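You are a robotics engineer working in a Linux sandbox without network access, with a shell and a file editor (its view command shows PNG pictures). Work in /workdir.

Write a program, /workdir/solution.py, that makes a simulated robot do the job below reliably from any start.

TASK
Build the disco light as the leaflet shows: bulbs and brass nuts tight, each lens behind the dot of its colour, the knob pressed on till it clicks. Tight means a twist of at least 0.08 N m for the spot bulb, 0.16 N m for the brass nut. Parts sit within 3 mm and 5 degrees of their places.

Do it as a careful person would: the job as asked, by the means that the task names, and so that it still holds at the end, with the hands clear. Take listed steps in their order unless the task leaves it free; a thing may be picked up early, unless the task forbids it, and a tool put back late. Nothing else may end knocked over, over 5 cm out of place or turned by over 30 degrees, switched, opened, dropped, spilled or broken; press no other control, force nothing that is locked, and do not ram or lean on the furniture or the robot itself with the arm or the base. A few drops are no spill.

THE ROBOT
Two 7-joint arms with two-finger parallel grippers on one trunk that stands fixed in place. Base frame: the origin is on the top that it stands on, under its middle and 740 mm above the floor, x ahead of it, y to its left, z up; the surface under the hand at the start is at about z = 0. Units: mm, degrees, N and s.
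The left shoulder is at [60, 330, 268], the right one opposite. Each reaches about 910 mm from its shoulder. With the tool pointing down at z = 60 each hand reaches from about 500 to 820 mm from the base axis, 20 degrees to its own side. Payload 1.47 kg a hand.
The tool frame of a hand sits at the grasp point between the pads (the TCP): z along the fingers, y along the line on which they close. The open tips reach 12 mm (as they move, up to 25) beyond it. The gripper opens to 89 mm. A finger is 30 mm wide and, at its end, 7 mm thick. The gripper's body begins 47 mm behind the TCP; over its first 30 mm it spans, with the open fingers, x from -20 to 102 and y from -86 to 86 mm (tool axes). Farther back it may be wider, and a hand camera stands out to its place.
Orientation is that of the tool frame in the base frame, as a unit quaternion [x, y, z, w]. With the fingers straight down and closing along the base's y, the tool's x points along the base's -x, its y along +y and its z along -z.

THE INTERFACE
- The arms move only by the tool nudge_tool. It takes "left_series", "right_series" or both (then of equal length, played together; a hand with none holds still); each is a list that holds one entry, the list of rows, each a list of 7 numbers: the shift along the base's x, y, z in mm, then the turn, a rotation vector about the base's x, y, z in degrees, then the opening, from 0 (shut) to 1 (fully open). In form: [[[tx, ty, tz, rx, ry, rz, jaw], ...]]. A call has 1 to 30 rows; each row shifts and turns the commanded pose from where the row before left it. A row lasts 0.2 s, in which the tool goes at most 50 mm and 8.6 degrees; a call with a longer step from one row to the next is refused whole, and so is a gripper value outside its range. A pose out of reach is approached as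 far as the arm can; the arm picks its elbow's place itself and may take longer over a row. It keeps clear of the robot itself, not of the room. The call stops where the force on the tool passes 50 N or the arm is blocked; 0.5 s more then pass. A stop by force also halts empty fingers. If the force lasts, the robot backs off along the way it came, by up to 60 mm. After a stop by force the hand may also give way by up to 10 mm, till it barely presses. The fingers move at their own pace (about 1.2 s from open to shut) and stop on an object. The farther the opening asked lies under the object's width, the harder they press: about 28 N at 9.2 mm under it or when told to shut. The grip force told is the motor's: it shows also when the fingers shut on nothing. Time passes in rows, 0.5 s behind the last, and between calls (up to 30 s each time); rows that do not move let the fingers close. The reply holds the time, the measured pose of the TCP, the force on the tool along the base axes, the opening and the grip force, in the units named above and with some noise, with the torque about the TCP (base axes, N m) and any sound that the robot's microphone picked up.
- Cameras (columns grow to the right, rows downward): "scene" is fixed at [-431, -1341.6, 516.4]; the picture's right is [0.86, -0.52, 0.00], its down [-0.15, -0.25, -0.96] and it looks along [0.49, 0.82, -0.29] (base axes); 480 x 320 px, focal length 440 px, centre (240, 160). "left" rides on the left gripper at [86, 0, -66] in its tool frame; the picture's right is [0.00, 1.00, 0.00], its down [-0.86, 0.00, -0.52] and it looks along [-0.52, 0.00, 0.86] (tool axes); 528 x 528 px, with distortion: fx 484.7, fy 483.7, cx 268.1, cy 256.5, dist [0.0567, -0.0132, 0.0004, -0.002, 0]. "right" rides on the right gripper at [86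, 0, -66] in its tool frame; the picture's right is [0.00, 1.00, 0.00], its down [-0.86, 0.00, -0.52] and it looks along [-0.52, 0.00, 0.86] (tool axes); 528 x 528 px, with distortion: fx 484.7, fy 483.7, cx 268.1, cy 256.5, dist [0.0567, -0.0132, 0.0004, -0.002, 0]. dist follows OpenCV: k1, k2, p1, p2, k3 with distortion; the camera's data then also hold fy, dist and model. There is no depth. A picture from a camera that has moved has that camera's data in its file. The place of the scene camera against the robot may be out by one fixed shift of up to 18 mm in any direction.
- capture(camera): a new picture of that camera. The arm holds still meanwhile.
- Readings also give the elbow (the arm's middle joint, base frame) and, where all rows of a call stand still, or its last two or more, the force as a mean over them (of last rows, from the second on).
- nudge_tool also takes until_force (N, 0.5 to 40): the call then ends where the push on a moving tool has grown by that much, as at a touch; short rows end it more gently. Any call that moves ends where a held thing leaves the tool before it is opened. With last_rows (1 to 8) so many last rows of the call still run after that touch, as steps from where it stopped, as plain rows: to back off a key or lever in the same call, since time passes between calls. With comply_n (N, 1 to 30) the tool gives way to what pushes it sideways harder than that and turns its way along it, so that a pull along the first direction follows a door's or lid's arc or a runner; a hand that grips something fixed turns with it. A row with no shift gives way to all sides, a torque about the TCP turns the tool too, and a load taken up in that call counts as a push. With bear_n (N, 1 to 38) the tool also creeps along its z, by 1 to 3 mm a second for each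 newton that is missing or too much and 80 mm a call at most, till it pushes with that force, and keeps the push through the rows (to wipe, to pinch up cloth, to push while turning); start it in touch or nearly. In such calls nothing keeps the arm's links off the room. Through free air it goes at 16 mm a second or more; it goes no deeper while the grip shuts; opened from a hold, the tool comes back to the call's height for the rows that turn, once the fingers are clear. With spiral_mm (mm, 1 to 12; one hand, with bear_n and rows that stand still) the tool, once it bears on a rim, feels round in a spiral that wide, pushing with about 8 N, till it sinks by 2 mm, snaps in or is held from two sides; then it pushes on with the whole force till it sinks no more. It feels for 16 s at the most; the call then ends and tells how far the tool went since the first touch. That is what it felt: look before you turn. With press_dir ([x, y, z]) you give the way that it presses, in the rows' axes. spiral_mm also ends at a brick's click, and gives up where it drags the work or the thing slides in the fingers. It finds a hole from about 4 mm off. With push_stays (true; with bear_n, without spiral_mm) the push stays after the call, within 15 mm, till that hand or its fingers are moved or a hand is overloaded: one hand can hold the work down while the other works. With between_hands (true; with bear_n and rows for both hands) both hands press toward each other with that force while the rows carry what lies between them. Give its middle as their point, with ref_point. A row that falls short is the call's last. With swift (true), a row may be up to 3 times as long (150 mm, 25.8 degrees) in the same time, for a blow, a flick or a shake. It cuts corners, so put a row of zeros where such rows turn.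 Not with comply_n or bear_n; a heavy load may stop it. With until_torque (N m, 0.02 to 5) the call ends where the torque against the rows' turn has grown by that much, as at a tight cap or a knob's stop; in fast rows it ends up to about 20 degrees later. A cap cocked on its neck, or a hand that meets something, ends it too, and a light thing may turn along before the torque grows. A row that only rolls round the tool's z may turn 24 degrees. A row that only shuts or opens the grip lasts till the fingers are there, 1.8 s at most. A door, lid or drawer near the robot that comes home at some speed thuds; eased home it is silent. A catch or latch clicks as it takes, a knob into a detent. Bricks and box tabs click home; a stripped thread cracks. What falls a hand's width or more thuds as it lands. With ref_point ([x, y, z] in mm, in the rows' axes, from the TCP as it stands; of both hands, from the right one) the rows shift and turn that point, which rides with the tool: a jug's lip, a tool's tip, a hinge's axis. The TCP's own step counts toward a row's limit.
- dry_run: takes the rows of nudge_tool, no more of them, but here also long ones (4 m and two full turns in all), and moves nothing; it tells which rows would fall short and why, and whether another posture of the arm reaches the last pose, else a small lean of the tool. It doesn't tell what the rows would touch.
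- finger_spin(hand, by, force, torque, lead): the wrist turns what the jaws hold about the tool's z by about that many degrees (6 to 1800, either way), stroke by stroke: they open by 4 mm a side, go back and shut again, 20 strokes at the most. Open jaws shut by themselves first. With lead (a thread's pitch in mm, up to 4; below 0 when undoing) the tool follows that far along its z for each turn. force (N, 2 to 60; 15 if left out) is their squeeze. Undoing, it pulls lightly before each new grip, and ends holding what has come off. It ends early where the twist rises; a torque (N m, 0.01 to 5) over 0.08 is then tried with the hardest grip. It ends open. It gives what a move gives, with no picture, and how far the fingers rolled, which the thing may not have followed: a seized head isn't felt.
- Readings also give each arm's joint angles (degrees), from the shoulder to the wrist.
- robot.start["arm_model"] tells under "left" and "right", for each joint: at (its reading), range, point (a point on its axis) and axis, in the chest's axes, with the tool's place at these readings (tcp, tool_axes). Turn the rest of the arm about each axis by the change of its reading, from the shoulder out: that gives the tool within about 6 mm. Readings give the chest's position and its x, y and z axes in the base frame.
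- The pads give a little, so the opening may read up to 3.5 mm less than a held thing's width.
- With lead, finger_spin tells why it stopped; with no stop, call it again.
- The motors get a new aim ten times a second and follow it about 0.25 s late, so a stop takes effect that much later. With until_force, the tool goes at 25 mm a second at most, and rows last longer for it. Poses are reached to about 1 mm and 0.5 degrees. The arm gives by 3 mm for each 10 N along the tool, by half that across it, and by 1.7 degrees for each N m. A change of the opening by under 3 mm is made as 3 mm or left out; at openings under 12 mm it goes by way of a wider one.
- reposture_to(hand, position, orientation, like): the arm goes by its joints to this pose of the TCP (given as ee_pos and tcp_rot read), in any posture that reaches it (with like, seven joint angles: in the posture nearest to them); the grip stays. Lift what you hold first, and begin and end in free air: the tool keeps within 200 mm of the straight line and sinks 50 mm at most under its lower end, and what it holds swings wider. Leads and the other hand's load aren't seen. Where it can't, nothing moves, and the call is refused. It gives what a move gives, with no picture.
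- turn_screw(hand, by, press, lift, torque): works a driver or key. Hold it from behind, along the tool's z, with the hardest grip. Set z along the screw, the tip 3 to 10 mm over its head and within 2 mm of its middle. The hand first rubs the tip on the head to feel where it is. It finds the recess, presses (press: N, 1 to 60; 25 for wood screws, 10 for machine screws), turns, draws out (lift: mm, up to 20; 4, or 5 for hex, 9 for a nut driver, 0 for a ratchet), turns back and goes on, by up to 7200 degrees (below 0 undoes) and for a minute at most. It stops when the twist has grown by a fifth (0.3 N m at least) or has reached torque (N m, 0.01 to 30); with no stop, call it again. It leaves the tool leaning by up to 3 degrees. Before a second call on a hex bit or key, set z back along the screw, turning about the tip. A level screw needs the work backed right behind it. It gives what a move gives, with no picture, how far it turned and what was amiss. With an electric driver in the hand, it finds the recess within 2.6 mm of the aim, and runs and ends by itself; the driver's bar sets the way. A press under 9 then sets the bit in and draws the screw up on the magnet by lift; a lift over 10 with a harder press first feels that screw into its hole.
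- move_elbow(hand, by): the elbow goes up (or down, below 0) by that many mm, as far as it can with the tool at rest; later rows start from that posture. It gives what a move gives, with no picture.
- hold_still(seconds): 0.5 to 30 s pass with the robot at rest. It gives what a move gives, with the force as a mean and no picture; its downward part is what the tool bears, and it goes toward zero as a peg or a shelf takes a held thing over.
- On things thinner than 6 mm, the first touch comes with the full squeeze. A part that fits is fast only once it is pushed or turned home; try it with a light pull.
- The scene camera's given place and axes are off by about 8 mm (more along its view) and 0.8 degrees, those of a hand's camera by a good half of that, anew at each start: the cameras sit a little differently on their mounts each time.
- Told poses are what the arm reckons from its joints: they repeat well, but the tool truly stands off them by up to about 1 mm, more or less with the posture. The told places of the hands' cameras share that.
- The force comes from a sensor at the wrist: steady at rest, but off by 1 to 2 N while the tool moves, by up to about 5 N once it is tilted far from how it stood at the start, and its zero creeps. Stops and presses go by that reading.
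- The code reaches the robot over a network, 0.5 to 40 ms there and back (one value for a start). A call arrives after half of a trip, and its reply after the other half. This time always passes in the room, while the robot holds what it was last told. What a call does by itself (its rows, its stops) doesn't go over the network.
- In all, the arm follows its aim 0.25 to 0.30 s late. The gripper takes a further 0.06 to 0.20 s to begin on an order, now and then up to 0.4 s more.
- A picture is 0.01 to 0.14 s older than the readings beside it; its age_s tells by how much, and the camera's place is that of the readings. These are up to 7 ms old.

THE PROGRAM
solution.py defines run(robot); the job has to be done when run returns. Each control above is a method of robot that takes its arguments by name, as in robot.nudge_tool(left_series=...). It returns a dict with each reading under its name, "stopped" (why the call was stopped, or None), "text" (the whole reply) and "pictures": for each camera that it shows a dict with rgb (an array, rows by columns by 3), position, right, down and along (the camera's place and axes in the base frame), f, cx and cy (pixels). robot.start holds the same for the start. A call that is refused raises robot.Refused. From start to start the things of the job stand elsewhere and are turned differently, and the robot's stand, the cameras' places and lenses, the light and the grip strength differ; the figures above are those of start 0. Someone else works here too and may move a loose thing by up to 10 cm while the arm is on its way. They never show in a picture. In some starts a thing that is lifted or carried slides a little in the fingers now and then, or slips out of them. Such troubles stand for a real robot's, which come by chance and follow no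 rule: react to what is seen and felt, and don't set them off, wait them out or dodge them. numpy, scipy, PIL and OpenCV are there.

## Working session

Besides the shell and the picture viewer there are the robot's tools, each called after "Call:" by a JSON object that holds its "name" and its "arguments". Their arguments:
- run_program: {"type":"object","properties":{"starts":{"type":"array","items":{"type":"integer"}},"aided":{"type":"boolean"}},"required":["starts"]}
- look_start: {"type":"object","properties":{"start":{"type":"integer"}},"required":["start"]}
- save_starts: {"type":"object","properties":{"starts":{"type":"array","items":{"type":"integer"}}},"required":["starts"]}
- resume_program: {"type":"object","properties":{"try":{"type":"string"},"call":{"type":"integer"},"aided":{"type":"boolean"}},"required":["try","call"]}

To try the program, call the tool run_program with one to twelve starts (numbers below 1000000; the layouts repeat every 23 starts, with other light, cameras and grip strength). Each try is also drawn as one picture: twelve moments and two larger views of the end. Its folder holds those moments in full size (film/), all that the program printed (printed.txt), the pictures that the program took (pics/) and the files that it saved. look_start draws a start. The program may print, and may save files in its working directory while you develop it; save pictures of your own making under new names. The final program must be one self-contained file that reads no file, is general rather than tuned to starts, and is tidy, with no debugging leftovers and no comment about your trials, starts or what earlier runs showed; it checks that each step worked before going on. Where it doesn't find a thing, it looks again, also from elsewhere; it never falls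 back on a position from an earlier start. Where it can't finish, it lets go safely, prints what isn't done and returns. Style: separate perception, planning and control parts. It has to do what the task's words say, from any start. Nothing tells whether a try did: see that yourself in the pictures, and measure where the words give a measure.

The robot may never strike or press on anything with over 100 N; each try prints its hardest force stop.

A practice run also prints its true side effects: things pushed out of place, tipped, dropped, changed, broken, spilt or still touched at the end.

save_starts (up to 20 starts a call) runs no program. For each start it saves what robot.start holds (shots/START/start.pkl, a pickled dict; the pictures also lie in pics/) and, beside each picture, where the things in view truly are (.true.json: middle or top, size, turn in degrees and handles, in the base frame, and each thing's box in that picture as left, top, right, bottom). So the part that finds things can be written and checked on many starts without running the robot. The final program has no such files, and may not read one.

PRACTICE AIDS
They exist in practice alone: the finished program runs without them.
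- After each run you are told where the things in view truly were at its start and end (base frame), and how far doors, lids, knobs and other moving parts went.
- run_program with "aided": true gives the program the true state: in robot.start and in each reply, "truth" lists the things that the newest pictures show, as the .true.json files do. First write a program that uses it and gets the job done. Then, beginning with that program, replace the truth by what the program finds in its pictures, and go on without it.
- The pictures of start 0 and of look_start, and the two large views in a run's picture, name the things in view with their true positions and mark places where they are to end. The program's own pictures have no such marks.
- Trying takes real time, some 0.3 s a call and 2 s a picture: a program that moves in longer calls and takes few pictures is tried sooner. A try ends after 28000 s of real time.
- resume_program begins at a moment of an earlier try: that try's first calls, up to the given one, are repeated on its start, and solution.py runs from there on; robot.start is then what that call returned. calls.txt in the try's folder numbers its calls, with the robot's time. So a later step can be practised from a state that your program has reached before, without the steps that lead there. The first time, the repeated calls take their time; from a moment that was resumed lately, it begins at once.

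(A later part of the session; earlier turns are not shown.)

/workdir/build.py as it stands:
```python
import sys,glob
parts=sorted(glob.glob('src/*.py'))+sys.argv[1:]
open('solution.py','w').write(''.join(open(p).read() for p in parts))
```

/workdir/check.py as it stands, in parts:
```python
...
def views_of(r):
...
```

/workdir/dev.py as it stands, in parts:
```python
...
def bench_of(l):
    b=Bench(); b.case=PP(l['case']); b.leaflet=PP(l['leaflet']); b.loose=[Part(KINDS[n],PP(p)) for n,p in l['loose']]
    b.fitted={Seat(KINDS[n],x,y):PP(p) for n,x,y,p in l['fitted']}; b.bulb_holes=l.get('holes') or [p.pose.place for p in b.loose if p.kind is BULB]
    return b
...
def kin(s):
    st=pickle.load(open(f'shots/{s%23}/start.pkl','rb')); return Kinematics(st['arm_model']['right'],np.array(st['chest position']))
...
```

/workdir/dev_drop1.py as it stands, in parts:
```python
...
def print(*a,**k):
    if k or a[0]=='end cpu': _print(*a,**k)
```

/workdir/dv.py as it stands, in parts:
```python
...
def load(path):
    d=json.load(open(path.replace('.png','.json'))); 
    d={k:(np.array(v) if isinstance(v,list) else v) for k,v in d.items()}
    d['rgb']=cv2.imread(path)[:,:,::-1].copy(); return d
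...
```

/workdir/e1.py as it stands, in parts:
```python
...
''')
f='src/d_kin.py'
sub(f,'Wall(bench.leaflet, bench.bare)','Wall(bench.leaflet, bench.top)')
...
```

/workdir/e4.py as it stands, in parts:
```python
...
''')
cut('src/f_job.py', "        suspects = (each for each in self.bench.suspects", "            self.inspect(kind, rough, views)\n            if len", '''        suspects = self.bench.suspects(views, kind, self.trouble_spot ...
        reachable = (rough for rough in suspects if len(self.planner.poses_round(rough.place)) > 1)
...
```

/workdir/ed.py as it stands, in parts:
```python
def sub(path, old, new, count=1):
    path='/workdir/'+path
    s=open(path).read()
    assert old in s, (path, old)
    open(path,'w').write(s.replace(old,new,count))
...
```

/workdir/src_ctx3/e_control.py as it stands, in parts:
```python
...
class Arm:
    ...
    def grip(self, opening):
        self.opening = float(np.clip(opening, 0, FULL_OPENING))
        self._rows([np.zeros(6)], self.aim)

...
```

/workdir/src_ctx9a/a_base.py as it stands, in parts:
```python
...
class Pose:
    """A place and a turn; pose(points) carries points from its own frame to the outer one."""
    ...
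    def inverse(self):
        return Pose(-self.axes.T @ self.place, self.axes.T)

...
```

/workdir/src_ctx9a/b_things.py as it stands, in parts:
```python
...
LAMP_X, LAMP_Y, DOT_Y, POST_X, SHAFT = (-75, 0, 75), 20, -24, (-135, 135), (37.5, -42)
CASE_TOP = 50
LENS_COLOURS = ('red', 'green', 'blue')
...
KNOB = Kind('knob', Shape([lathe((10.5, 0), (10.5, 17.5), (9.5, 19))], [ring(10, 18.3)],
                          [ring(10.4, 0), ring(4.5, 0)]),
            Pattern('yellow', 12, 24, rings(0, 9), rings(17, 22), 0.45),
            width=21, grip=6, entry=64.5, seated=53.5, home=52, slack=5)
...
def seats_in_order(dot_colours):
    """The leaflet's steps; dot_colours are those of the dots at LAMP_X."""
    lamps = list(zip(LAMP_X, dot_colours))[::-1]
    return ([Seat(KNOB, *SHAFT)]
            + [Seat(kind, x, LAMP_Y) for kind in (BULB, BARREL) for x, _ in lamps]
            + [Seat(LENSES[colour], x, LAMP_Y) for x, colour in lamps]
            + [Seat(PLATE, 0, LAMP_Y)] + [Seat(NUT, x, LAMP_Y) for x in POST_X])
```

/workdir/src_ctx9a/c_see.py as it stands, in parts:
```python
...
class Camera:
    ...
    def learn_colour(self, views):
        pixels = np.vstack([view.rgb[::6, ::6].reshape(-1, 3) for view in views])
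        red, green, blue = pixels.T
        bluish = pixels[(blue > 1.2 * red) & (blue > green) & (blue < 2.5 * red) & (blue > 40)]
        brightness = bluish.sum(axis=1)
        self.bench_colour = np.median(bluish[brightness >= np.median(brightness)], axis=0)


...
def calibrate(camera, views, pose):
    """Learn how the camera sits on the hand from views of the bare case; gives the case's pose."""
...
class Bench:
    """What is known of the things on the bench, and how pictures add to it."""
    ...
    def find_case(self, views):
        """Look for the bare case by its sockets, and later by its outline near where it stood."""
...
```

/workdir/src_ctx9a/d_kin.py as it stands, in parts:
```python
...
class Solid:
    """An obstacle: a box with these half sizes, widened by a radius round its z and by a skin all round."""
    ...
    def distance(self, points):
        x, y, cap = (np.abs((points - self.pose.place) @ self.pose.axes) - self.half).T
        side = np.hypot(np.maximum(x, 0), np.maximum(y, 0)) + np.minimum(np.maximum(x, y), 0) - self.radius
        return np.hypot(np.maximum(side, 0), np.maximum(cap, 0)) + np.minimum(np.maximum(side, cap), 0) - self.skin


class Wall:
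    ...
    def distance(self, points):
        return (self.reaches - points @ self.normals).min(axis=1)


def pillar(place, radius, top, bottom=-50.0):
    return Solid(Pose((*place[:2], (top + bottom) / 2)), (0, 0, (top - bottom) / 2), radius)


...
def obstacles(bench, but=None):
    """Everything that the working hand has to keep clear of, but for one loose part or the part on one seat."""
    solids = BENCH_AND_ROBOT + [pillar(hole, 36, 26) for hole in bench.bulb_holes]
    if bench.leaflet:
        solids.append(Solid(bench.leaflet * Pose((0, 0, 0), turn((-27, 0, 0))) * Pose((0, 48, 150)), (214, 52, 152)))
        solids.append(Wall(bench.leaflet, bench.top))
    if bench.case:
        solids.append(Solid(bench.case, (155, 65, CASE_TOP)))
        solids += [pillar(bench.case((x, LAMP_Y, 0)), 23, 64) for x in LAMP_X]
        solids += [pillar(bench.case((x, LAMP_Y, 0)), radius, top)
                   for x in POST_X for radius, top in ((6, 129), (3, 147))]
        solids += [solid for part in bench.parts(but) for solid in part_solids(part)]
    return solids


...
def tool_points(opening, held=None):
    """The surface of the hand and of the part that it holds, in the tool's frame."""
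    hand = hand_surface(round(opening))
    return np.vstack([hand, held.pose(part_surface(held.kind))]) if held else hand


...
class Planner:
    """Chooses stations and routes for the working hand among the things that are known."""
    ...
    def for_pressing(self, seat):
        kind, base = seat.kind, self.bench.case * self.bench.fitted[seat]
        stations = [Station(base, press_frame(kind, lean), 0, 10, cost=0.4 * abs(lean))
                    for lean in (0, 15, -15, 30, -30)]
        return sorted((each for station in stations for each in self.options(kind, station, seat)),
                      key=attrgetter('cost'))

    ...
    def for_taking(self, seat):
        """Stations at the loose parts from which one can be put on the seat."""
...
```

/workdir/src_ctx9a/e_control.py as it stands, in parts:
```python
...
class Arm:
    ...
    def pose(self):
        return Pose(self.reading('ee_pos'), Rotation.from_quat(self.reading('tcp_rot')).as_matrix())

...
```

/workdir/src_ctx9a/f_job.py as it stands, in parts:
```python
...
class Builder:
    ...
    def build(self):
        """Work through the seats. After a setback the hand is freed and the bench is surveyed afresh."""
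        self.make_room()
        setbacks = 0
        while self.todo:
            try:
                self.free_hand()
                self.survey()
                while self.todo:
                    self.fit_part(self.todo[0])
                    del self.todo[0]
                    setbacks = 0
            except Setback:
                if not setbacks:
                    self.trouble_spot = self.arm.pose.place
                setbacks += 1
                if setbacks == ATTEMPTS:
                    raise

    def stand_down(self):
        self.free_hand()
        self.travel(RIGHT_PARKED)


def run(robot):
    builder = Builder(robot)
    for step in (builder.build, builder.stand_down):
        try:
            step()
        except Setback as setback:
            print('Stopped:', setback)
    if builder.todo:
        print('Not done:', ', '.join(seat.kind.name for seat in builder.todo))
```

Call:
{"name": "resume_program", "arguments": {"try": "038_start136", "call": 53}}

```text
start 136: the program ran to its end; ended at 107 s after 0 calls; force stops 0; side effects: chaser case is still touched; picture: runs/039_start136/film.png
truly, at the start (base frame, mm): disco light case middle [323.0, -243.0, 73.0], turned -89.0 degrees; lamp barrel middle [414.0, -477.0, 38.0], turned -7.0 degrees; red lens middle [319.0, -641.0, 14.0], turned -15.0 degrees; lamp barrel middle [382.0, -558.0, 38.0], turned 0.0 degrees; green lens middle [207.0, -385.0, 14.0], turned -2.0 degrees; lamp barrel middle [477.0, -610.0, 38.0], turned 4.0 degrees; blue lens middle [296.0, -551.0, 14.0], turned -40.0 degrees; front plate middle [354.0, 132.0, 16.0], turned -80.0 degrees; spot bulb middle [196.0, 44.0, 38.0], turned -33.0 degrees; spot bulb middle [163.0, -6.0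, 38.0], turned -33.0 degrees; spot bulb middle [131.0, -56.0, 38.0], turned -33.0 degrees; brass nut middle [90.0, -434.0, 8.0], turned -9.0 degrees; brass nut middle [151.0, -539.0, 8.0], turned -16.0 degrees; speed knob middle [157.0, -307.0, 10.0], turned 28.0 degrees; leaflet middle [582.0, -151.0, 133.0], turned -77.0 degrees; plate rest middle [354.0, 132.0, 7.0], turned -80.0 degrees
truly, at the end (base frame, mm): disco light case middle [323.0, -243.0, 73.0], turned -89.0 degrees; lamp barrel middle [414.0, -477.0, 38.0], turned -7.0 degrees; red lens middle [319.0, -641.0, 14.0], turned -15.0 degrees; lamp barrel middle [382.0, -558.0, 38.0], turned 0.0 degrees; green lens middle [207.0, -385.0, 14.0], turned -2.0 degrees; lamp barrel middle [477.0, -610.0, 38.0], turned 4.0 degrees; blue lens middle [296.0, -551.0, 14.0], turned -40.0 degrees; front plate middle [354.0, 132.0, 16.0], turned -80.0 degrees; spot bulb middle [131.0, -56.0, 38.0], turned -33.0 degrees; brass nut middle [90.0, -434.0, 8.0], turned -9.0 degrees; brass nut middle [151.0, -539.0, 8.0], turned -16.0 degrees; speed knob middle [157.0, -307.0, 10.0], turned 28.0 degrees; bulb block middle [163.0, -6.0, 13.0], turned -123.0 degrees; leaflet middle [582.0, -151.0, 133.0], turned -77.0 degrees
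stopped in row 7 (right hand): the force on the tool changed by as much as was asked; the commanded pose now lies on the row's line, as far along as the tool got
t: 106.6
left_ee_pos: [237.4, 361.4, 430.0]
left_tcp_rot: [0.996, 0.088, -0.002, -0.001]
left_ft_force: [0.2, 0.0, 0.3]
left_torque: [-0.01, 0.04, 0.0]
left_gripper_width: 88.8
left_grasp_force: 0.0
left_joint angles: [-10.0, -50.9, 0.0, 122.1, -0.1, 109.0, 0.1]
left_elbow: [-131.0, 295.7, 494.0]
right_ee_pos: [166.9, -304.0, 44.3]
right_tcp_rot: [0.97, 0.116, -0.213, 0.027]
right_ft_force: [-0.5, 0.8, 1.0]
right_torque: [-0.07, -0.06, 0.05]
right_gripper_width: 30.9
right_grasp_force: 0.1
right_joint angles: [13.3, -31.1, 0.7, 178.2, 0.3, 57.6, -0.1]
right_elbow: [-43.0, -354.1, 546.1]
right joints allow a turn about the tool's z of: [10.0, -10.0]
chest position: [-0.1, -0.0, 268.0]
chest a
```

```bash
cd /workdir; python3 build.py; wc -l solution.py
```

```text
1751 solution.py
```

```bash
cd /workdir; cat > t37.py <<'EOF'
exec(open('check.py').read().split("if __name__")[0])
V,cam,calls=views_of('038_start136'); b=Bench(); cam.learn_colour(V[:11]); b.find_case(V[:11]); b.case=calibrate(cam,V[:18],b.case)
print(b.case.place,b.case.yaw)
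tool=Pose([166.9,-304.0,44.3],Rotation.from_quat([0.97,0.116,-0.213,0.027]).as_matrix()); print(tool.axes)
pts=tool_points(31)
solids=[Solid(b.case,(155,65,CASE_TOP))]+[pillar(b.case((x,LAMP_Y,0)),23,64) for x in LAMP_X]+[pillar(b.case((x,LAMP_Y,0)),6,129) for x in POST_X]+[pillar(b.case((*SHAFT,0)),3,66)]
for s in solids:
    d=s.distance(tool(pts)); i=d.argmin(); print(s.pose.place,round(d[i],1),pts[i],b.case.inverse()(tool(pts[i])))
print('shaft top in tool',tool.inverse()(b.case((*SHAFT,65))))
for v in V:
    if v.n in(49,51): print(v.n,v.tool.place)
EOF
python3 t37.py
```

```text
[ 323.78 -243.33    0.  ] -89.00361605609392
[[ 0.88  0.24 -0.41]
 [ 0.21 -0.97 -0.1 ]
 [-0.42  0.   -0.91]]
[ 323.78 -243.33    0.  ] 12.1 [ 96. -21. -64.] [ 12.37 -51.32  62.09]
[ 342.47 -167.99    7.  ] 76.7 [108. -21. -81.] [  8.39 -33.74  72.49]
[ 343.77 -242.98    7.  ] 32.5 [108. -21. -81.] [  8.39 -33.74  72.49]
[ 345.08 -317.97    7.  ] 29.7 [108.  21. -81.] [ 49.36 -24.52  72.61]
[ 341.43 -108.     39.5 ] 147.1 [108. -21. -81.] [  8.39 -33.74  72.49]
[ 346.12 -377.96   39.5 ] 90.5 [108.  21. -81.] [ 49.36 -24.52  72.61]
[ 282.43 -281.55    8.  ] 6.2 [ 96.  14. -64.] [ 46.52 -43.64  62.19]
shaft top in tool [ 98.06   5.57 -68.07]
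49 [ 212.43 -293.77  142.8 ]
51 [ 176.7  -302.47   65.84]
```

View /workdir/runs/039_start136/film.png

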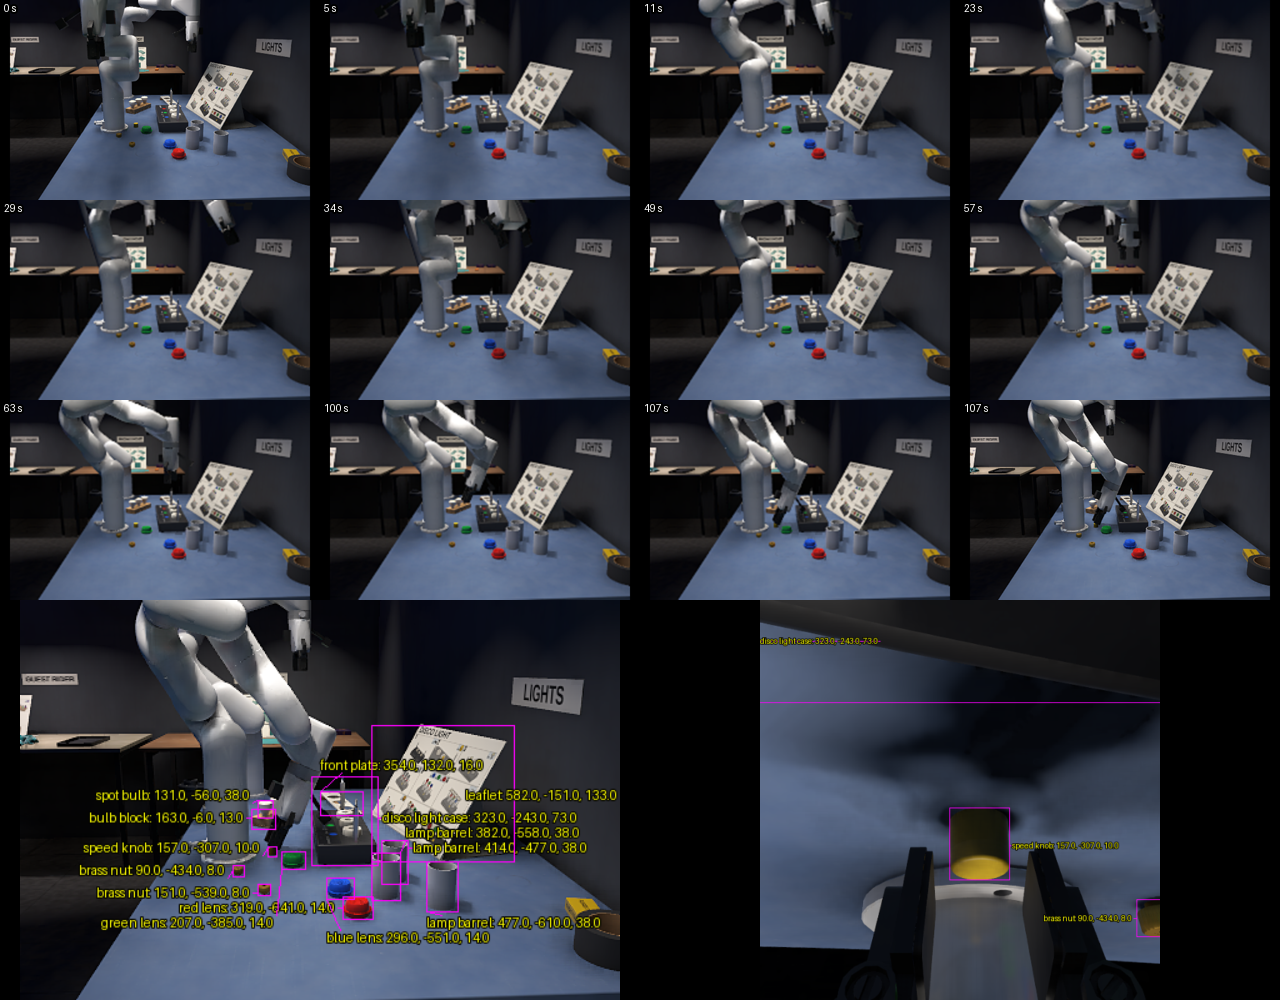

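```bash
cd /workdir; cat > e5.py <<'EOF'
from ed import *
sub('src/d_kin.py', """        solids.append(Solid(bench.case, (155, 65, CASE_TOP)))
""", """        solids += [Solid(bench.case, (155, 65, CASE_TOP)), pillar(bench.case((*SHAFT, 0)), 8, 65)]
""")
sub('src/f_job.py', """            except Setback:
                if not setbacks:""", """            except Setback as setback:
                if not setbacks:""")
sub('src/f_job.py', """                    raise

    def stand_down""", """                    raise
                print('Trying again:', setback)

    def stand_down""")
EOF
python3 e5.py; python3 build.py; cat t22.py | head -50; cat > t38.py <<'EOF'
exec(open('dev.py').read())
# can every layout's knob be taken, placed and pressed?
for s in range(int(sys.argv[1]),23,2):
    r=sorted(glob.glob(f'runs/0*_start*/log.pkl'),reverse=True)
    for f in r:
        if int(f.split('start')[1].split('/')[0])%23!=s: continue
        try: l=[l for l in pickle.load(open(f,'rb')) if len(l.get('loose',[]))==13 and l.get('leaflet')][0]
        except Exception: continue
        b=bench_of(l); b.top=np.array([b.leaflet((0,300,0))]); P=Planner(b,kin(s)); seat=seats_in_order(LENS_COLOURS)[0]
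        g=next(iter(P.for_taking(seat)),None); b.fitted[seat]=seat.pose(KNOB.seated); p=P.for_pressing(seat)
        print(s,g and (round(g.cost),round(g.sequel.cost),round(g.grip.tilt)),p and (round(p[0].cost),round(p[0].grip.tilt)),flush=True); break
EOF
export OMP_NUM_THREADS=1; python3 t38.py 0 > /tmp/a.txt 2>&1 & python3 t38.py 1 > /tmp/b.txt 2>&1; wait; sort -n /tmp/a.txt /tmp/b.txt | tr '\n' ';'
```

```text
# Monte Carlo: can a fallen part be dealt with?
exec(open('t21.py').read().split("if __name__")[0])
BARE=pickle.load(open('v/bare.pkl','rb')); rng=np.random.default_rng(int(sys.argv[1])); N=int(sys.argv[2])
CASES={'knob':(90,180,0),'nut':(90,180,0),'barrel':(90,0),'green lens':(113,180,0),'bulb':(74,180),'red lens':(113,180)}
names=sys.argv[3].split(',') if len(sys.argv)>3 else list(CASES)
for n in range(N):
    k=int(rng.integers(23)); (top,bare),log=BARE[k]; b=bench_of(log); b.top,b.bare=top,bare; name=names[n%len(names)]; kind=KINDS[name]
    seats=seats_in_order(LENS_COLOURS); seat=[s for s in seats if s.kind is kind][-1]
    for s in seats[:seats.index(seat)]: b.loose.remove(b.stock(s.kind)[rng.integers(len(b.stock(s.kind)))]); b.fitted[s]=s.pose(s.kind.home)
    part=b.stock(kind)[0]; b.loose.remove(part); tilt=rng.choice(CASES[name],p=np.array([3,1,1])[:len(CASES[name])]/sum([3,1,1][:len(CASES[name])])); pts=np.vstack(kind.shape.pieces)
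    S=[s for s in obstacles(b)[1:] if not getattr(s,'skin',0) in (67,64)]
    while True:
        ax=attitude(tilt,rng.uniform(0,360)); c=part.pose.place+np.r_[rng.normal(0,55,2),0]
        pose=Pose(c-ax@kind.middle,ax); pose=pose.raised(-pose(pts)[:,2].min())
        if clearances(S,part_surface(kind),[pose]).min()>0: break
    part=Part(kind,settled(kind,pose)); b.loose.append(part); P=Planner(b,kin(k)); t0=time.time()
    g=next(P.for_taking(seat),None); how='take'
    if not g: g=next(P.for_turning(part),None); how='turn'
    if g and how=='turn': how+=f' ->{(g.sequel.low*g.grip.inverse()).tilt:.0f} w{g.opening-10:.0f}'
    print(k,name,tilt,f'r {flat_distance(part.middle,COLUMN):.0f} room {clearances(S,part_surface(kind),[pose]).min():.0f}',f'{how} {g.cost:.0f}+{g.sequel.cost:.0f}' if g else 'NONE',f'{time.time()-t0:.0f}s',flush=True)
0 (27, 6, 153) (11, 165);1 (10, 6, 170) (4, 180);2 (10, 6, 170) (4, 180);3 (10, 6, 170) (4, 180);4 (14, 6, 160) (11, 165);5 (14, 6, 170) (4, 180);6 (20, 6, 153) (11, 165);7 (6, 6, 180) (4, 180);8 (17, 6, 153) (11, 165);9 (10, 6, 170) (11, 165);10 (99, 6, 155) (4, 180);11 (6, 6, 180) (4, 180);12 (6, 6, 180) (4, 180);13 (14, 6, 160) (4, 180);14 (11, 6, 170) (11, 165);15 (43, 6, 145) (11, 165);16 (14, 6, 160) (16, 165);17 (149, 6, 155) (11, 165);18 (42, 6, 160) (11, 165);19 (107, 6, 145) (11, 165);20 (27, 6, 145) (11, 165);21 (97, 6, 155) (4, 180);22 (39, 6, 153) (18, 150);
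```

Call:
{"name": "run_program", "arguments": {"starts": [143,144,145,146,147,148,149,150,151,155,157,159]}}

```text
start 143: the program ran to its end; ended at 1452 s after 596 calls; force stops 0; side effects: none; picture: runs/040_start143/film.png
truly, at the start (base frame, mm): disco light case middle [317.0, -252.0, 73.0], turned -79.0 degrees; lamp barrel middle [401.0, -469.0, 38.0], turned -6.0 degrees; red lens middle [234.0, -669.0, 14.0], turned 33.0 degrees; lamp barrel middle [372.0, -552.0, 38.0], turned 16.0 degrees; green lens middle [162.0, -375.0, 14.0], turned 26.0 degrees; lamp barrel middle [462.0, -641.0, 38.0], turned 9.0 degrees; blue lens middle [286.0, -499.0, 14.0], turned 11.0 degrees; front plate middle [437.0, 100.0, 16.0], turned -84.0 degrees; spot bulb middle [122.0, 92.0, 38.0], turned 16.0 degrees; spot bulb middle [138.0, 34.0, 38.0], turned 16.0 degrees; spot bulb middle [154.0, -24.0, 38.0], turned 16.0 degrees; brass nut middle [169.0, -512.0, 8.0], turned 34.0 degrees; brass nut middle [179.0, -576.0, 8.0], turned 2.0 degrees; speed knob middle [199.0, -454.0, 10.0], turned 20.0 degrees; plate rest middle [437.0, 100.0, 7.0], turned -84.0 degrees; bulb block middle [138.0, 34.0, 13.0], turned -74.0 degrees
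truly, at the end (base frame, mm): disco light case middle [317.0, -251.0, 73.0], turned -79.0 degrees; lamp barrel middle [323.0, -174.0, 88.0], turned 72.0 degrees; red lens middle [323.0, -174.0, 132.0], turned 122.0 degrees; lamp barrel middle [351.0, -321.0, 88.0], turned 33.0 degrees; green lens middle [337.0, -248.0, 132.0], turned 76.0 degrees; lamp barrel middle [337.0, -248.0, 88.0], turned 102.0 degrees; blue lens middle [352.0, -321.0, 132.0], turned 43.0 degrees; front plate middle [336.0, -248.0, 131.0], turned -79.0 degrees; brass nut middle [362.0, -380.0, 141.0], turned -167.0 degrees; brass nut middle [310.0, -115.0, 141.0], turned 26.0 degrees; speed knob middle [283.0, -296.0, 62.0], turned 74.0 degrees
Trying again: the nut slipped out of the fingers

start 144: the program ran to its end; ended at 1248 s after 515 calls; force stops 0; side effects: none; picture: runs/040_start144/film.png
truly, at the start (base frame, mm): disco light case middle [291.0, -254.0, 73.0], turned -83.0 degrees; lamp barrel middle [427.0, -450.0, 38.0], turned 11.0 degrees; red lens middle [250.0, -650.0, 14.0], turned 2.0 degrees; lamp barrel middle [391.0, -542.0, 38.0], turned -24.0 degrees; green lens middle [275.0, -472.0, 14.0], turned -4.0 degrees; lamp barrel middle [421.0, -627.0, 38.0], turned -16.0 degrees; blue lens middle [249.0, -572.0, 14.0], turned -1.0 degrees; front plate middle [397.0, 90.0, 16.0], turned -111.0 degrees; brass nut middle [130.0, -435.0, 8.0], turned 15.0 degrees; brass nut middle [138.0, -530.0, 8.0], turned -18.0 degrees; speed knob middle [174.0, -364.0, 10.0], turned -19.0 degrees; plate rest middle [397.0, 90.0, 7.0], turned -111.0 degrees; leaflet middle [596.0, -336.0, 133.0], turned -83.0 degrees
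truly, at the end (base frame, mm): disco light case middle [291.0, -254.0, 73.0], turned -83.0 degrees; lamp barrel middle [320.0, -326.0, 88.0], turned 6.0 degrees; red lens middle [303.0, -177.0, 132.0], turned 82.0 degrees; lamp barrel middle [312.0, -251.0, 88.0], turned 61.0 degrees; green lens middle [311.0, -251.0, 132.0], turned 36.0 degrees; lamp barrel middle [303.0, -177.0, 88.0], turned 75.0 degrees; blue lens middle [320.0, -326.0, 132.0], turned 57.0 degrees; front plate middle [311.0, -250.0, 131.0], turned -83.0 degrees; brass nut middle [327.0, -385.0, 141.0], turned 26.0 degrees; brass nut middle [296.0, -117.0, 141.0], turned -41.0 degrees; speed knob middle [254.0, -296.0, 62.0], turned 38.0 degrees

start 145: the program ran to its end; ended at 1334 s after 524 calls; force stops 0; side effects: none; picture: runs/040_start145/film.png
truly, at the start (base frame, mm): disco light case middle [303.0, -187.0, 73.0], turned -55.0 degrees; lamp barrel middle [520.0, -282.0, 38.0], turned 15.0 degrees; red lens middle [598.0, -427.0, 14.0], turned 15.0 degrees; lamp barrel middle [608.0, -315.0, 38.0], turned 24.0 degrees; green lens middle [450.0, -345.0, 14.0], turned 51.0 degrees; lamp barrel middle [695.0, -385.0, 38.0], turned 40.0 degrees; blue lens middle [423.0, -435.0, 14.0], turned 26.0 degrees; front plate middle [62.0, 84.0, 16.0], turned -47.0 degrees; spot bulb middle [-3.0, -142.0, 38.0], turned 62.0 degrees; spot bulb middle [50.0, -170.0, 38.0], turned 62.0 degrees; spot bulb middle [103.0, -199.0, 38.0], turned 62.0 degrees; brass nut middle [285.0, -431.0, 8.0], turned 32.0 degrees; brass nut middle [521.0, -492.0, 8.0], turned 48.0 degrees; speed knob middle [377.0, -389.0, 10.0], turned 9.0 degrees; leaflet middle [506.0, -23.0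, 133.0], turned -48.0 degrees
truly, at the end (base frame, mm): disco light case middle [303.0, -187.0, 73.0], turned -55.0 degrees; lamp barrel middle [363.0, -237.0, 88.0], turned 14.0 degrees; lamp barrel middle [320.0, -176.0, 88.0], turned 13.0 degrees; green lens middle [319.0, -176.0, 132.0], turned 88.0 degrees; lamp barrel middle [276.0, -114.0, 88.0], turned 125.0 degrees; blue lens middle [363.0, -236.0, 132.0], turned 61.0 degrees; front plate middle [320.0, -176.0, 131.0], turned 125.0 degrees; brass nut middle [397.0, -286.0, 141.0], turned -2.0 degrees; brass nut middle [241.0, -65.0, 141.0], turned -10.0 degrees; speed knob middle [290.0, -242.0, 62.0], turned 40.0 degrees

start 146: the program ran to its end; ended at 1275 s after 527 calls; force stops 0; side effects: none; picture: runs/040_start146/film.png
truly, at the start (base frame, mm): disco light case middle [286.0, -248.0, 73.0], turned -79.0 degrees; lamp barrel middle [376.0, -473.0, 38.0], turned 7.0 degrees; red lens middle [164.0, -567.0, 14.0], turned -20.0 degrees; lamp barrel middle [350.0, -556.0, 38.0], turned -4.0 degrees; green lens middle [275.0, -465.0, 14.0], turned 0.0 degrees; lamp barrel middle [444.0, -618.0, 38.0], turned 5.0 degrees; blue lens middle [267.0, -569.0, 14.0], turned -7.0 degrees; front plate middle [327.0, 104.0, 16.0], turned -87.0 degrees; spot bulb middle [123.0, 98.0, 38.0], turned 13.0 degrees; spot bulb middle [136.0, 39.0, 38.0], turned 13.0 degrees; spot bulb middle [150.0, -19.0, 38.0], turned 13.0 degrees; brass nut middle [128.0, -473.0, 8.0], turned 15.0 degrees; brass nut middle [94.0, -585.0, 8.0], turned -29.0 degrees; speed knob middle [160.0, -416.0, 10.0], turned 29.0 degrees; leaflet middle [532.0, -170.0, 133.0], turned -98.0 degrees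; plate rest middle [327.0, 104.0, 7.0], turned -87.0 degrees
truly, at the end (base frame, mm): disco light case middle [286.0, -248.0, 73.0], turned -79.0 degrees; lamp barrel middle [320.0, -318.0, 88.0], turned 12.0 degrees; red lens middle [292.0, -171.0, 132.0], turned 72.0 degrees; lamp barrel middle [306.0, -244.0, 88.0], turned 89.0 degrees; green lens middle [306.0, -244.0, 132.0], turned 43.0 degrees; lamp barrel middle [292.0, -171.0, 88.0], turned 97.0 degrees; blue lens middle [320.0, -318.0, 132.0], turned 38.0 degrees; front plate middle [306.0, -245.0, 131.0], turned -79.0 degrees; brass nut middle [331.0, -377.0, 141.0], turned 37.0 degrees; speed knob middle [252.0, -293.0, 62.0], turned 81.0 degrees

start 147: the program ran to its end; ended at 1262 s after 528 calls; force stops 0; side effects: none; picture: runs/040_start147/film.png
truly, at the start (base frame, mm): disco light case middle [297.0, -248.0, 73.0], turned -87.0 degrees; lamp barrel middle [365.0, -475.0, 38.0], turned -2.0 degrees; red lens middle [199.0, -659.0, 14.0], turned 14.0 degrees; lamp barrel middle [445.0, -555.0, 38.0], turned -23.0 degrees; green lens middle [281.0, -476.0, 14.0], turned -4.0 degrees; lamp barrel middle [362.0, -653.0, 38.0], turned 30.0 degrees; blue lens middle [221.0, -566.0, 14.0], turned -15.0 degrees; front plate middle [365.0, 97.0, 16.0], turned -108.0 degrees; spot bulb middle [156.0, 73.0, 38.0], turned -15.0 degrees; spot bulb middle [140.0, 15.0, 38.0], turned -15.0 degrees; spot bulb middle [124.0, -43.0, 38.0], turned -15.0 degrees; brass nut middle [135.0, -444.0, 8.0], turned -35.0 degrees; brass nut middle [343.0, -584.0, 8.0], turned -7.0 degrees; speed knob middle [212.0, -456.0, 10.0], turned 37.0 degrees; plate rest middle [365.0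, 97.0, 7.0], turned -108.0 degrees; bulb block middle [140.0, 15.0, 13.0], turned -105.0 degrees
truly, at the end (base frame, mm): disco light case middle [297.0, -247.0, 73.0], turned -87.0 degrees; lamp barrel middle [313.0, -171.0, 88.0], turned 72.0 degrees; red lens middle [312.0, -171.0, 132.0], turned 114.0 degrees; lamp barrel middle [317.0, -246.0, 88.0], turned 56.0 degrees; green lens middle [317.0, -246.0, 132.0], turned 48.0 degrees; lamp barrel middle [321.0, -321.0, 88.0], turned 50.0 degrees; blue lens middle [321.0, -321.0, 132.0], turned 44.0 degrees; front plate middle [316.0, -247.0, 131.0], turned -87.0 degrees; brass nut middle [324.0, -381.0, 141.0], turned -29.0 degrees; brass nut middle [309.0, -112.0, 141.0], turned -47.0 degrees; speed knob middle [257.0, -287.0, 62.0], turned 93.0 degrees

start 148: the program ran to its end; ended at 1340 s after 552 calls; force stops 0; side effects: none; picture: runs/040_start148/film.png
truly, at the start (base frame, mm): disco light case middle [334.0, -255.0, 73.0], turned -99.0 degrees; lamp barrel middle [352.0, -470.0, 38.0], turned 4.0 degrees; red lens middle [191.0, -531.0, 14.0], turned 24.0 degrees; lamp barrel middle [375.0, -560.0, 38.0], turned -4.0 degrees; green lens middle [275.0, -465.0, 14.0], turned 0.0 degrees; lamp barrel middle [404.0, -665.0, 38.0], turned -2.0 degrees; blue lens middle [291.0, -543.0, 14.0], turned 1.0 degrees; front plate middle [300.0, 109.0, 16.0], turned -99.0 degrees; spot bulb middle [141.0, -11.0, 38.0], turned 6.0 degrees; brass nut middle [103.0, -491.0, 8.0], turned 28.0 degrees; brass nut middle [206.0, -599.0, 8.0], turned 39.0 degrees; speed knob middle [156.0, -338.0, 10.0], turned 27.0 degrees; leaflet middle [560.0, -292.0, 133.0], turned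 -94.0 degrees; bulb block middle [148.0, -71.0, 13.0], turned -84.0 degrees
truly, at the end (base frame, mm): disco light case middle [333.0, -255.0, 73.0], turned -99.0 degrees; lamp barrel middle [353.0, -258.0, 88.0], turned 73.0 degrees; red lens middle [366.0, -184.0, 132.0], turned 116.0 degrees; lamp barrel middle [341.0, -332.0, 88.0], turned 53.0 degrees; green lens middle [353.0, -258.0, 132.0], turned 38.0 degrees; lamp barrel middle [365.0, -184.0, 88.0], turned 78.0 degrees; blue lens middle [341.0, -332.0, 132.0], turned 49.0 degrees; front plate middle [353.0, -258.0, 131.0], turned -99.0 degrees; brass nut middle [331.0, -391.0, 141.0], turned 43.0 degrees; brass nut middle [374.0, -125.0, 141.0], turned 42.0 degrees; speed knob middle [286.0, -285.0, 62.0], turned 38.0 degrees
Trying again: the barrel is not where it was

start 149: the program ran to its end; ended at 1280 s after 506 calls; force stops 0; side effects: none; picture: runs/040_start149/film.png
truly, at the start (base frame, mm): disco light case middle [308.0, -190.0, 73.0], turned -40.0 degrees; lamp barrel middle [526.0, -282.0, 38.0], turned 44.0 degrees; red lens middle [499.0, -508.0, 14.0], turned 57.0 degrees; lamp barrel middle [577.0, -358.0, 38.0], turned 45.0 degrees; green lens middle [449.0, -341.0, 14.0], turned 51.0 degrees; lamp barrel middle [658.0, -319.0, 38.0], turned 48.0 degrees; blue lens middle [532.0, -429.0, 14.0], turned 50.0 degrees; front plate middle [101.0, 104.0, 16.0], turned -56.0 degrees; spot bulb middle [9.0, -143.0, 38.0], turned 53.0 degrees; spot bulb middle [57.0, -179.0, 38.0], turned 53.0 degrees; spot bulb middle [105.0, -215.0, 38.0], turned 53.0 degrees; brass nut middle [312.0, -472.0, 8.0], turned 37.0 degrees; brass nut middle [414.0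, -487.0, 8.0], turned 39.0 degrees; speed knob middle [296.0, -397.0, 10.0], turned 54.0 degrees; leaflet middle [558.0, -7.0, 133.0], turned -29.0 degrees
truly, at the end (base frame, mm): disco light case middle [308.0, -190.0, 73.0], turned -40.0 degrees; lamp barrel middle [263.0, -126.0, 88.0], turned 43.0 degrees; red lens middle [263.0, -126.0, 132.0], turned 129.0 degrees; lamp barrel middle [321.0, -175.0, 88.0], turned 54.0 degrees; green lens middle [321.0, -175.0, 132.0], turned 103.0 degrees; lamp barrel middle [378.0, -223.0, 88.0], turned 67.0 degrees; blue lens middle [378.0, -223.0, 132.0], turned 82.0 degrees; front plate middle [321.0, -175.0, 131.0], turned -40.0 degrees; brass nut middle [424.0, -261.0, 141.0], turned 12.0 degrees; brass nut middle [217.0, -88.0, 141.0], turned 6.0 degrees; speed knob middle [310.0, -246.0, 62.0], turned 90.0 degrees; filter packet middle [205.0, 460.0, 15.0], turned -40.0 degrees

start 150: the program ran to its end; ended at 1288 s after 503 calls; force stops 0; side effects: none; picture: runs/040_start150/film.png
truly, at the start (base frame, mm): disco light case middle [330.0, -146.0, 73.0], turned -45.0 degrees; lamp barrel middle [544.0, -201.0, 38.0], turned 46.0 degrees; red lens middle [574.0, -516.0, 14.0], turned 18.0 degrees; lamp barrel middle [610.0, -303.0, 38.0], turned 62.0 degrees; green lens middle [302.0, -346.0, 14.0], turned 44.0 degrees; lamp barrel middle [632.0, -422.0, 38.0], turned 36.0 degrees; blue lens middle [348.0, -405.0, 14.0], turned 52.0 degrees; front plate middle [131.0, 121.0, 16.0], turned -40.0 degrees; spot bulb middle [41.0, -131.0, 38.0], turned 60.0 degrees; spot bulb middle [93.0, -161.0, 38.0], turned 60.0 degrees; spot bulb middle [146.0, -191.0, 38.0], turned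 60.0 degrees; brass nut middle [372.0, -465.0, 8.0], turned 59.0 degrees; brass nut middle [415.0, -490.0, 8.0], turned 37.0 degrees; speed knob middle [438.0, -375.0, 10.0], turned 78.0 degrees; leaflet middle [653.0, -35.0, 133.0], turned -44.0 degrees; bulb block middle [93.0, -161.0, 13.0], turned -30.0 degrees
truly, at the end (base frame, mm): disco light case middle [331.0, -146.0, 73.0], turned -45.0 degrees; lamp barrel middle [293.0, -78.0, 88.0], turned 121.0 degrees; red lens middle [293.0, -78.0, 132.0], turned 79.0 degrees; lamp barrel middle [345.0, -131.0, 88.0], turned 58.0 degrees; green lens middle [346.0, -132.0, 132.0], turned 92.0 degrees; lamp barrel middle [398.0, -185.0, 88.0], turned 60.0 degrees; blue lens middle [398.0, -185.0, 132.0], turned 95.0 degrees; front plate middle [345.0, -132.0, 131.0], turned -45.0 degrees; brass nut middle [440.0, -228.0, 141.0], turned 29.0 degrees; brass nut middle [250.0, -36.0, 141.0], turned -63.0 degrees; speed knob middle [327.0, -202.0, 62.0], turned 115.0 degrees; filter packet middle [205.0, 460.0, 15.0], turned -40.0 degrees

start 151: the program ran to its end; ended at 1433 s after 574 calls; force stops 0; side effects: none; picture: runs/040_start151/film.png
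truly, at the start (base frame, mm): disco light case middle [318.0, -186.0, 73.0], turned -44.0 degrees; lamp barrel middle [543.0, -248.0, 38.0], turned 31.0 degrees; red lens middle [539.0, -531.0, 14.0], turned 53.0 degrees; lamp barrel middle [609.0, -308.0, 38.0], turned 74.0 degrees; green lens middle [305.0, -374.0, 14.0], turned 34.0 degrees; lamp barrel middle [708.0, -335.0, 38.0], turned 83.0 degrees; blue lens middle [478.0, -420.0, 14.0], turned 40.0 degrees; front plate middle [127.0, 112.0, 16.0], turned -40.0 degrees; spot bulb middle [40.0, -158.0, 38.0], turned 59.0 degrees; spot bulb middle [91.0, -189.0, 38.0], turned 59.0 degrees; spot bulb middle [142.0, -220.0, 38.0], turned 59.0 degrees; brass nut middle [361.0, -447.0, 8.0], turned 8.0 degrees; brass nut middle [374.0, -529.0, 8.0], turned 54.0 degrees; speed knob middle [225.0, -358.0, 10.0], turned 8.0 degrees; leaflet middle [529.0, 68.0, 133.0], turned -52.0 degrees
truly, at the end (base frame, mm): disco light case middle [318.0, -187.0, 73.0], turned -44.0 degrees; lamp barrel middle [332.0, -172.0, 88.0], turned 7.0 degrees; red lens middle [277.0, -121.0, 132.0], turned 123.0 degrees; lamp barrel middle [387.0, -224.0, 88.0], turned 88.0 degrees; green lens middle [332.0, -172.0, 132.0], turned 91.0 degrees; lamp barrel middle [278.0, -121.0, 88.0], turned 81.0 degrees; blue lens middle [387.0, -224.0, 132.0], turned 69.0 degrees; front plate middle [331.0, -173.0, 131.0], turned -44.0 degrees; brass nut middle [430.0, -265.0, 141.0], turned -71.0 degrees; brass nut middle [234.0, -79.0, 141.0], turned 19.0 degrees; speed knob middle [316.0, -243.0, 62.0], turned 34.0 degrees; filter packet middle [205.0, 460.0, 15.0], turned -40.0 degrees
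Trying again: the barrel slipped out of the fingers

start 155: the program ran to its end; ended at 1287 s after 525 calls; force stops 0; side effects: none; picture: runs/040_start155/film.png
truly, at the start (base frame, mm): disco light case middle [285.0, -250.0, 73.0], turned -80.0 degrees; lamp barrel middle [394.0, -476.0, 38.0], turned -3.0 degrees; red lens middle [195.0, -595.0, 14.0], turned 19.0 degrees; lamp barrel middle [404.0, -555.0, 38.0], turned 24.0 degrees; green lens middle [275.0, -474.0, 14.0], turned 6.0 degrees; lamp barrel middle [362.0, -675.0, 38.0], turned -7.0 degrees; blue lens middle [320.0, -559.0, 14.0], turned 13.0 degrees; front plate middle [334.0, 99.0, 16.0], turned -96.0 degrees; spot bulb middle [157.0, 96.0, 38.0], turned 9.0 degrees; spot bulb middle [166.0, 37.0, 38.0], turned 9.0 degrees; spot bulb middle [175.0, -22.0, 38.0], turned 9.0 degrees; brass nut middle [114.0, -450.0, 8.0], turned -1.0 degrees; brass nut middle [84.0, -540.0, 8.0], turned -17.0 degrees; speed knob middle [156.0, -326.0, 10.0], turned 12.0 degrees; leaflet middle [580.0, -131.0, 133.0], turned -107.0 degrees; plate rest middle [334.0, 99.0, 7.0], turned -96.0 degrees
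truly, at the end (base frame, mm): disco light case middle [285.0, -250.0, 73.0], turned -80.0 degrees; lamp barrel middle [293.0, -173.0, 88.0], turned 76.0 degrees; red lens middle [293.0, -173.0, 132.0], turned 107.0 degrees; lamp barrel middle [306.0, -247.0, 88.0], turned 111.0 degrees; green lens middle [306.0, -246.0, 132.0], turned 65.0 degrees; lamp barrel middle [319.0, -320.0, 88.0], turned 18.0 degrees; blue lens middle [319.0, -320.0, 132.0], turned 49.0 degrees; front plate middle [305.0, -246.0, 131.0], turned -80.0 degrees; brass nut middle [329.0, -379.0, 141.0], turned -4.0 degrees; speed knob middle [251.0, -294.0, 62.0], turned 22.0 degrees

start 157: the program ran to its end; ended at 1286 s after 518 calls; force stops 0; side effects: none; picture: runs/040_start157/film.png
truly, at the start (base frame, mm): disco light case middle [283.0, -239.0, 73.0], turned -89.0 degrees; lamp barrel middle [462.0, -432.0, 38.0], turned -19.0 degrees; red lens middle [362.0, -671.0, 14.0], turned 2.0 degrees; lamp barrel middle [363.0, -490.0, 38.0], turned 0.0 degrees; green lens middle [281.0, -441.0, 14.0], turned 7.0 degrees; lamp barrel middle [465.0, -592.0, 38.0], turned -14.0 degrees; blue lens middle [231.0, -581.0, 14.0], turned 15.0 degrees; front plate middle [446.0, 27.0, 16.0], turned -101.0 degrees; spot bulb middle [157.0, 94.0, 38.0], turned 33.0 degrees; brass nut middle [103.0, -443.0, 8.0], turned -6.0 degrees; brass nut middle [162.0, -614.0, 8.0], turned 30.0 degrees; speed knob middle [190.0, -383.0, 10.0], turned -1.0 degrees; plate rest middle [446.0, 27.0, 7.0], turned -101.0 degrees; leaflet middle [626.0, -282.0, 133.0], turned -90.0 degrees; bulb block middle [189.0, 43.0, 13.0], turned -57.0 degrees; filter packet middle [670.0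, 280.0, 15.0], turned -85.0 degrees
truly, at the end (base frame, mm): disco light case middle [283.0, -239.0, 73.0], turned -89.0 degrees; lamp barrel middle [304.0, -239.0, 88.0], turned 41.0 degrees; red lens middle [303.0, -163.0, 132.0], turned 96.0 degrees; lamp barrel middle [305.0, -314.0, 88.0], turned 58.0 degrees; green lens middle [304.0, -239.0, 132.0], turned 95.0 degrees; lamp barrel middle [303.0, -164.0, 88.0], turned 64.0 degrees; blue lens middle [305.0, -314.0, 132.0], turned 71.0 degrees; front plate middle [303.0, -239.0, 131.0], turned -90.0 degrees; brass nut middle [305.0, -374.0, 141.0], turned 7.0 degrees; brass nut middle [302.0, -104.0, 141.0], turned 48.0 degrees; speed knob middle [242.0, -277.0, 62.0], turned 37.0 degrees

start 159: the program ran to its end; ended at 1258 s after 510 calls; force stops 0; side effects: none; picture: runs/040_start159/film.png
truly, at the start (base frame, mm): disco light case middle [323.0, -243.0, 73.0], turned -89.0 degrees; lamp barrel middle [414.0, -477.0, 38.0], turned -7.0 degrees; red lens middle [319.0, -641.0, 14.0], turned -15.0 degrees; lamp barrel middle [382.0, -558.0, 38.0], turned 0.0 degrees; green lens middle [207.0, -385.0, 14.0], turned -2.0 degrees; lamp barrel middle [477.0, -610.0, 38.0], turned 4.0 degrees; blue lens middle [296.0, -551.0, 14.0], turned -40.0 degrees; front plate middle [354.0, 132.0, 16.0], turned -80.0 degrees; spot bulb middle [196.0, 44.0, 38.0], turned -33.0 degrees; spot bulb middle [163.0, -6.0, 38.0], turned -33.0 degrees; spot bulb middle [131.0, -56.0, 38.0], turned -33.0 degrees; brass nut middle [90.0, -434.0, 8.0], turned -9.0 degrees; brass nut middle [151.0, -539.0, 8.0], turned -16.0 degrees; speed knob middle [157.0, -307.0, 10.0], turned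 28.0 degrees; leaflet middle [582.0, -151.0, 133.0], turned -77.0 degrees; plate rest middle [354.0, 132.0, 7.0], turned -80.0 degrees
truly, at the end (base frame, mm): disco light case middle [323.0, -243.0, 73.0], turned -89.0 degrees; lamp barrel middle [344.0, -243.0, 88.0], turned 61.0 degrees; red lens middle [342.0, -167.0, 132.0], turned 81.0 degrees; lamp barrel middle [345.0, -318.0, 88.0], turned 65.0 degrees; green lens middle [344.0, -243.0, 132.0], turned 19.0 degrees; lamp barrel middle [342.0, -168.0, 88.0], turned 80.0 degrees; blue lens middle [345.0, -318.0, 132.0], turned 4.0 degrees; front plate middle [343.0, -243.0, 131.0], turned -89.0 degrees; brass nut middle [345.0, -378.0, 141.0], turned 39.0 degrees; brass nut middle [341.0, -108.0, 141.0], turned -50.0 degrees; speed knob middle [282.0, -281.0, 62.0], turned 15.0 degrees
```

```bash
cd /workdir; rm -rf src_ctx9b; cp -r src src_ctx9b; export OMP_NUM_THREADS=1; python3 check.py 040_start14{3,4,5,6,7,8} > /tmp/a.txt 2>&1 & python3 check.py 040_start149 040_start15{0,1,5,7,9} > /tmp/b.txt 2>&1; wait; cat /tmp/a.txt /tmp/b.txt; python3 - <<'EOF'
import json,glob
for f in glob.glob('/workdir/shots/7/pics/*.true.json'):
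    for t in (lambda d: d if isinstance(d,list) else d.get('things',d))(json.load(open(f))):
        if 'plate' in str(t): print(f,t)
EOF
```

```text
040_start143 ['red', 'green', 'blue'] 5 | bulb -0.0 (0.94), bulb -0.1 (0.94), bulb -0.1 (0.91), nut -1.1 (0.60), nut -0.5 (0.64)
040_start144 ['red', 'green', 'blue'] 5 | bulb -0.1 (0.98), bulb -0.0 (0.93), bulb -0.2 (0.97), nut +0.6 (0.91), nut +0.1 (0.92)
040_start145 ['red', 'green', 'blue'] 5 | bulb +0.1 (0.97), bulb -0.0 (0.94), bulb -0.2 (0.95), nut -0.8 (0.89), nut +0.3 (0.75)
040_start146 ['red', 'green', 'blue'] 5 | bulb -0.1 (0.97), bulb -0.1 (0.97), bulb +0.2 (0.96), nut +0.1 (0.90), nut +0.3 (0.88)
040_start147 ['red', 'green', 'blue'] 5 | bulb +0.1 (0.92), bulb -0.4 (0.95), bulb -0.2 (0.89), nut +0.2 (0.87), nut -0.7 (0.94)
040_start148 ['red', 'green', 'blue'] 5 | bulb +0.3 (0.96), bulb +0.1 (0.93), bulb -0.2 (0.93), nut -0.4 (0.84), nut +0.5 (0.83)
040_start149 ['red', 'green', 'blue'] 5 | bulb +0.1 (0.97), bulb +0.1 (0.98), bulb -0.2 (0.93), nut +0.0 (0.90), nut +0.4 (0.94)
040_start150 ['red', 'green', 'blue'] 5 | bulb -0.2 (0.97), bulb -0.2 (0.97), bulb -0.7 (0.93), nut +0.7 (0.76), nut +0.1 (0.87)
040_start151 ['red', 'green', 'blue'] 5 | bulb -0.3 (0.95), bulb +0.1 (0.92), bulb +0.1 (0.92), nut -0.6 (0.89), nut -0.2 (0.88)
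040_start155 ['red', 'green', 'blue'] 5 | bulb -0.0 (0.96), bulb +0.2 (0.74), bulb +0.1 (0.86), nut +0.2 (0.87), nut -0.7 (0.91)
040_start157 ['red', 'green', 'blue'] 5 | bulb -0.3 (0.95), bulb -0.3 (0.93), bulb +0.1 (0.95), nut -0.2 (0.90), nut +0.4 (0.85)
040_start159 ['red', 'green', 'blue'] 5 | bulb +0.0 (0.96), bulb -0.3 (0.95), bulb -1.0 (0.88), nut -0.8 (0.94), nut -1.0 (0.91)
/workdir/shots/7/pics/000_scene.true.json {'name': 'front plate', 'centre': [62.0, 84.0, 16.0], 'size': [300.0, 58.0, 4.0], 'yaw': -47.0, 'tilt': 0, 'foot_top_z': [14.0, 18.0], 'box': [174, 105, 218, 137]}
/workdir/shots/7/pics/000_right.true.json {'name': 'front plate', 'centre': [62.0, 84.0, 16.0], 'size': [300.0, 58.0, 4.0], 'yaw': -47.0, 'tilt': 0, 'foot_top_z': [14.0, 18.0]}
/workdir/shots/7/pics/000_left.true.json {'name': 'front plate', 'centre': [62.0, 84.0, 16.0], 'size': [300.0, 58.0, 4.0], 'yaw': -47.0, 'tilt': 0, 'foot_top_z': [14.0, 18.0]}
```

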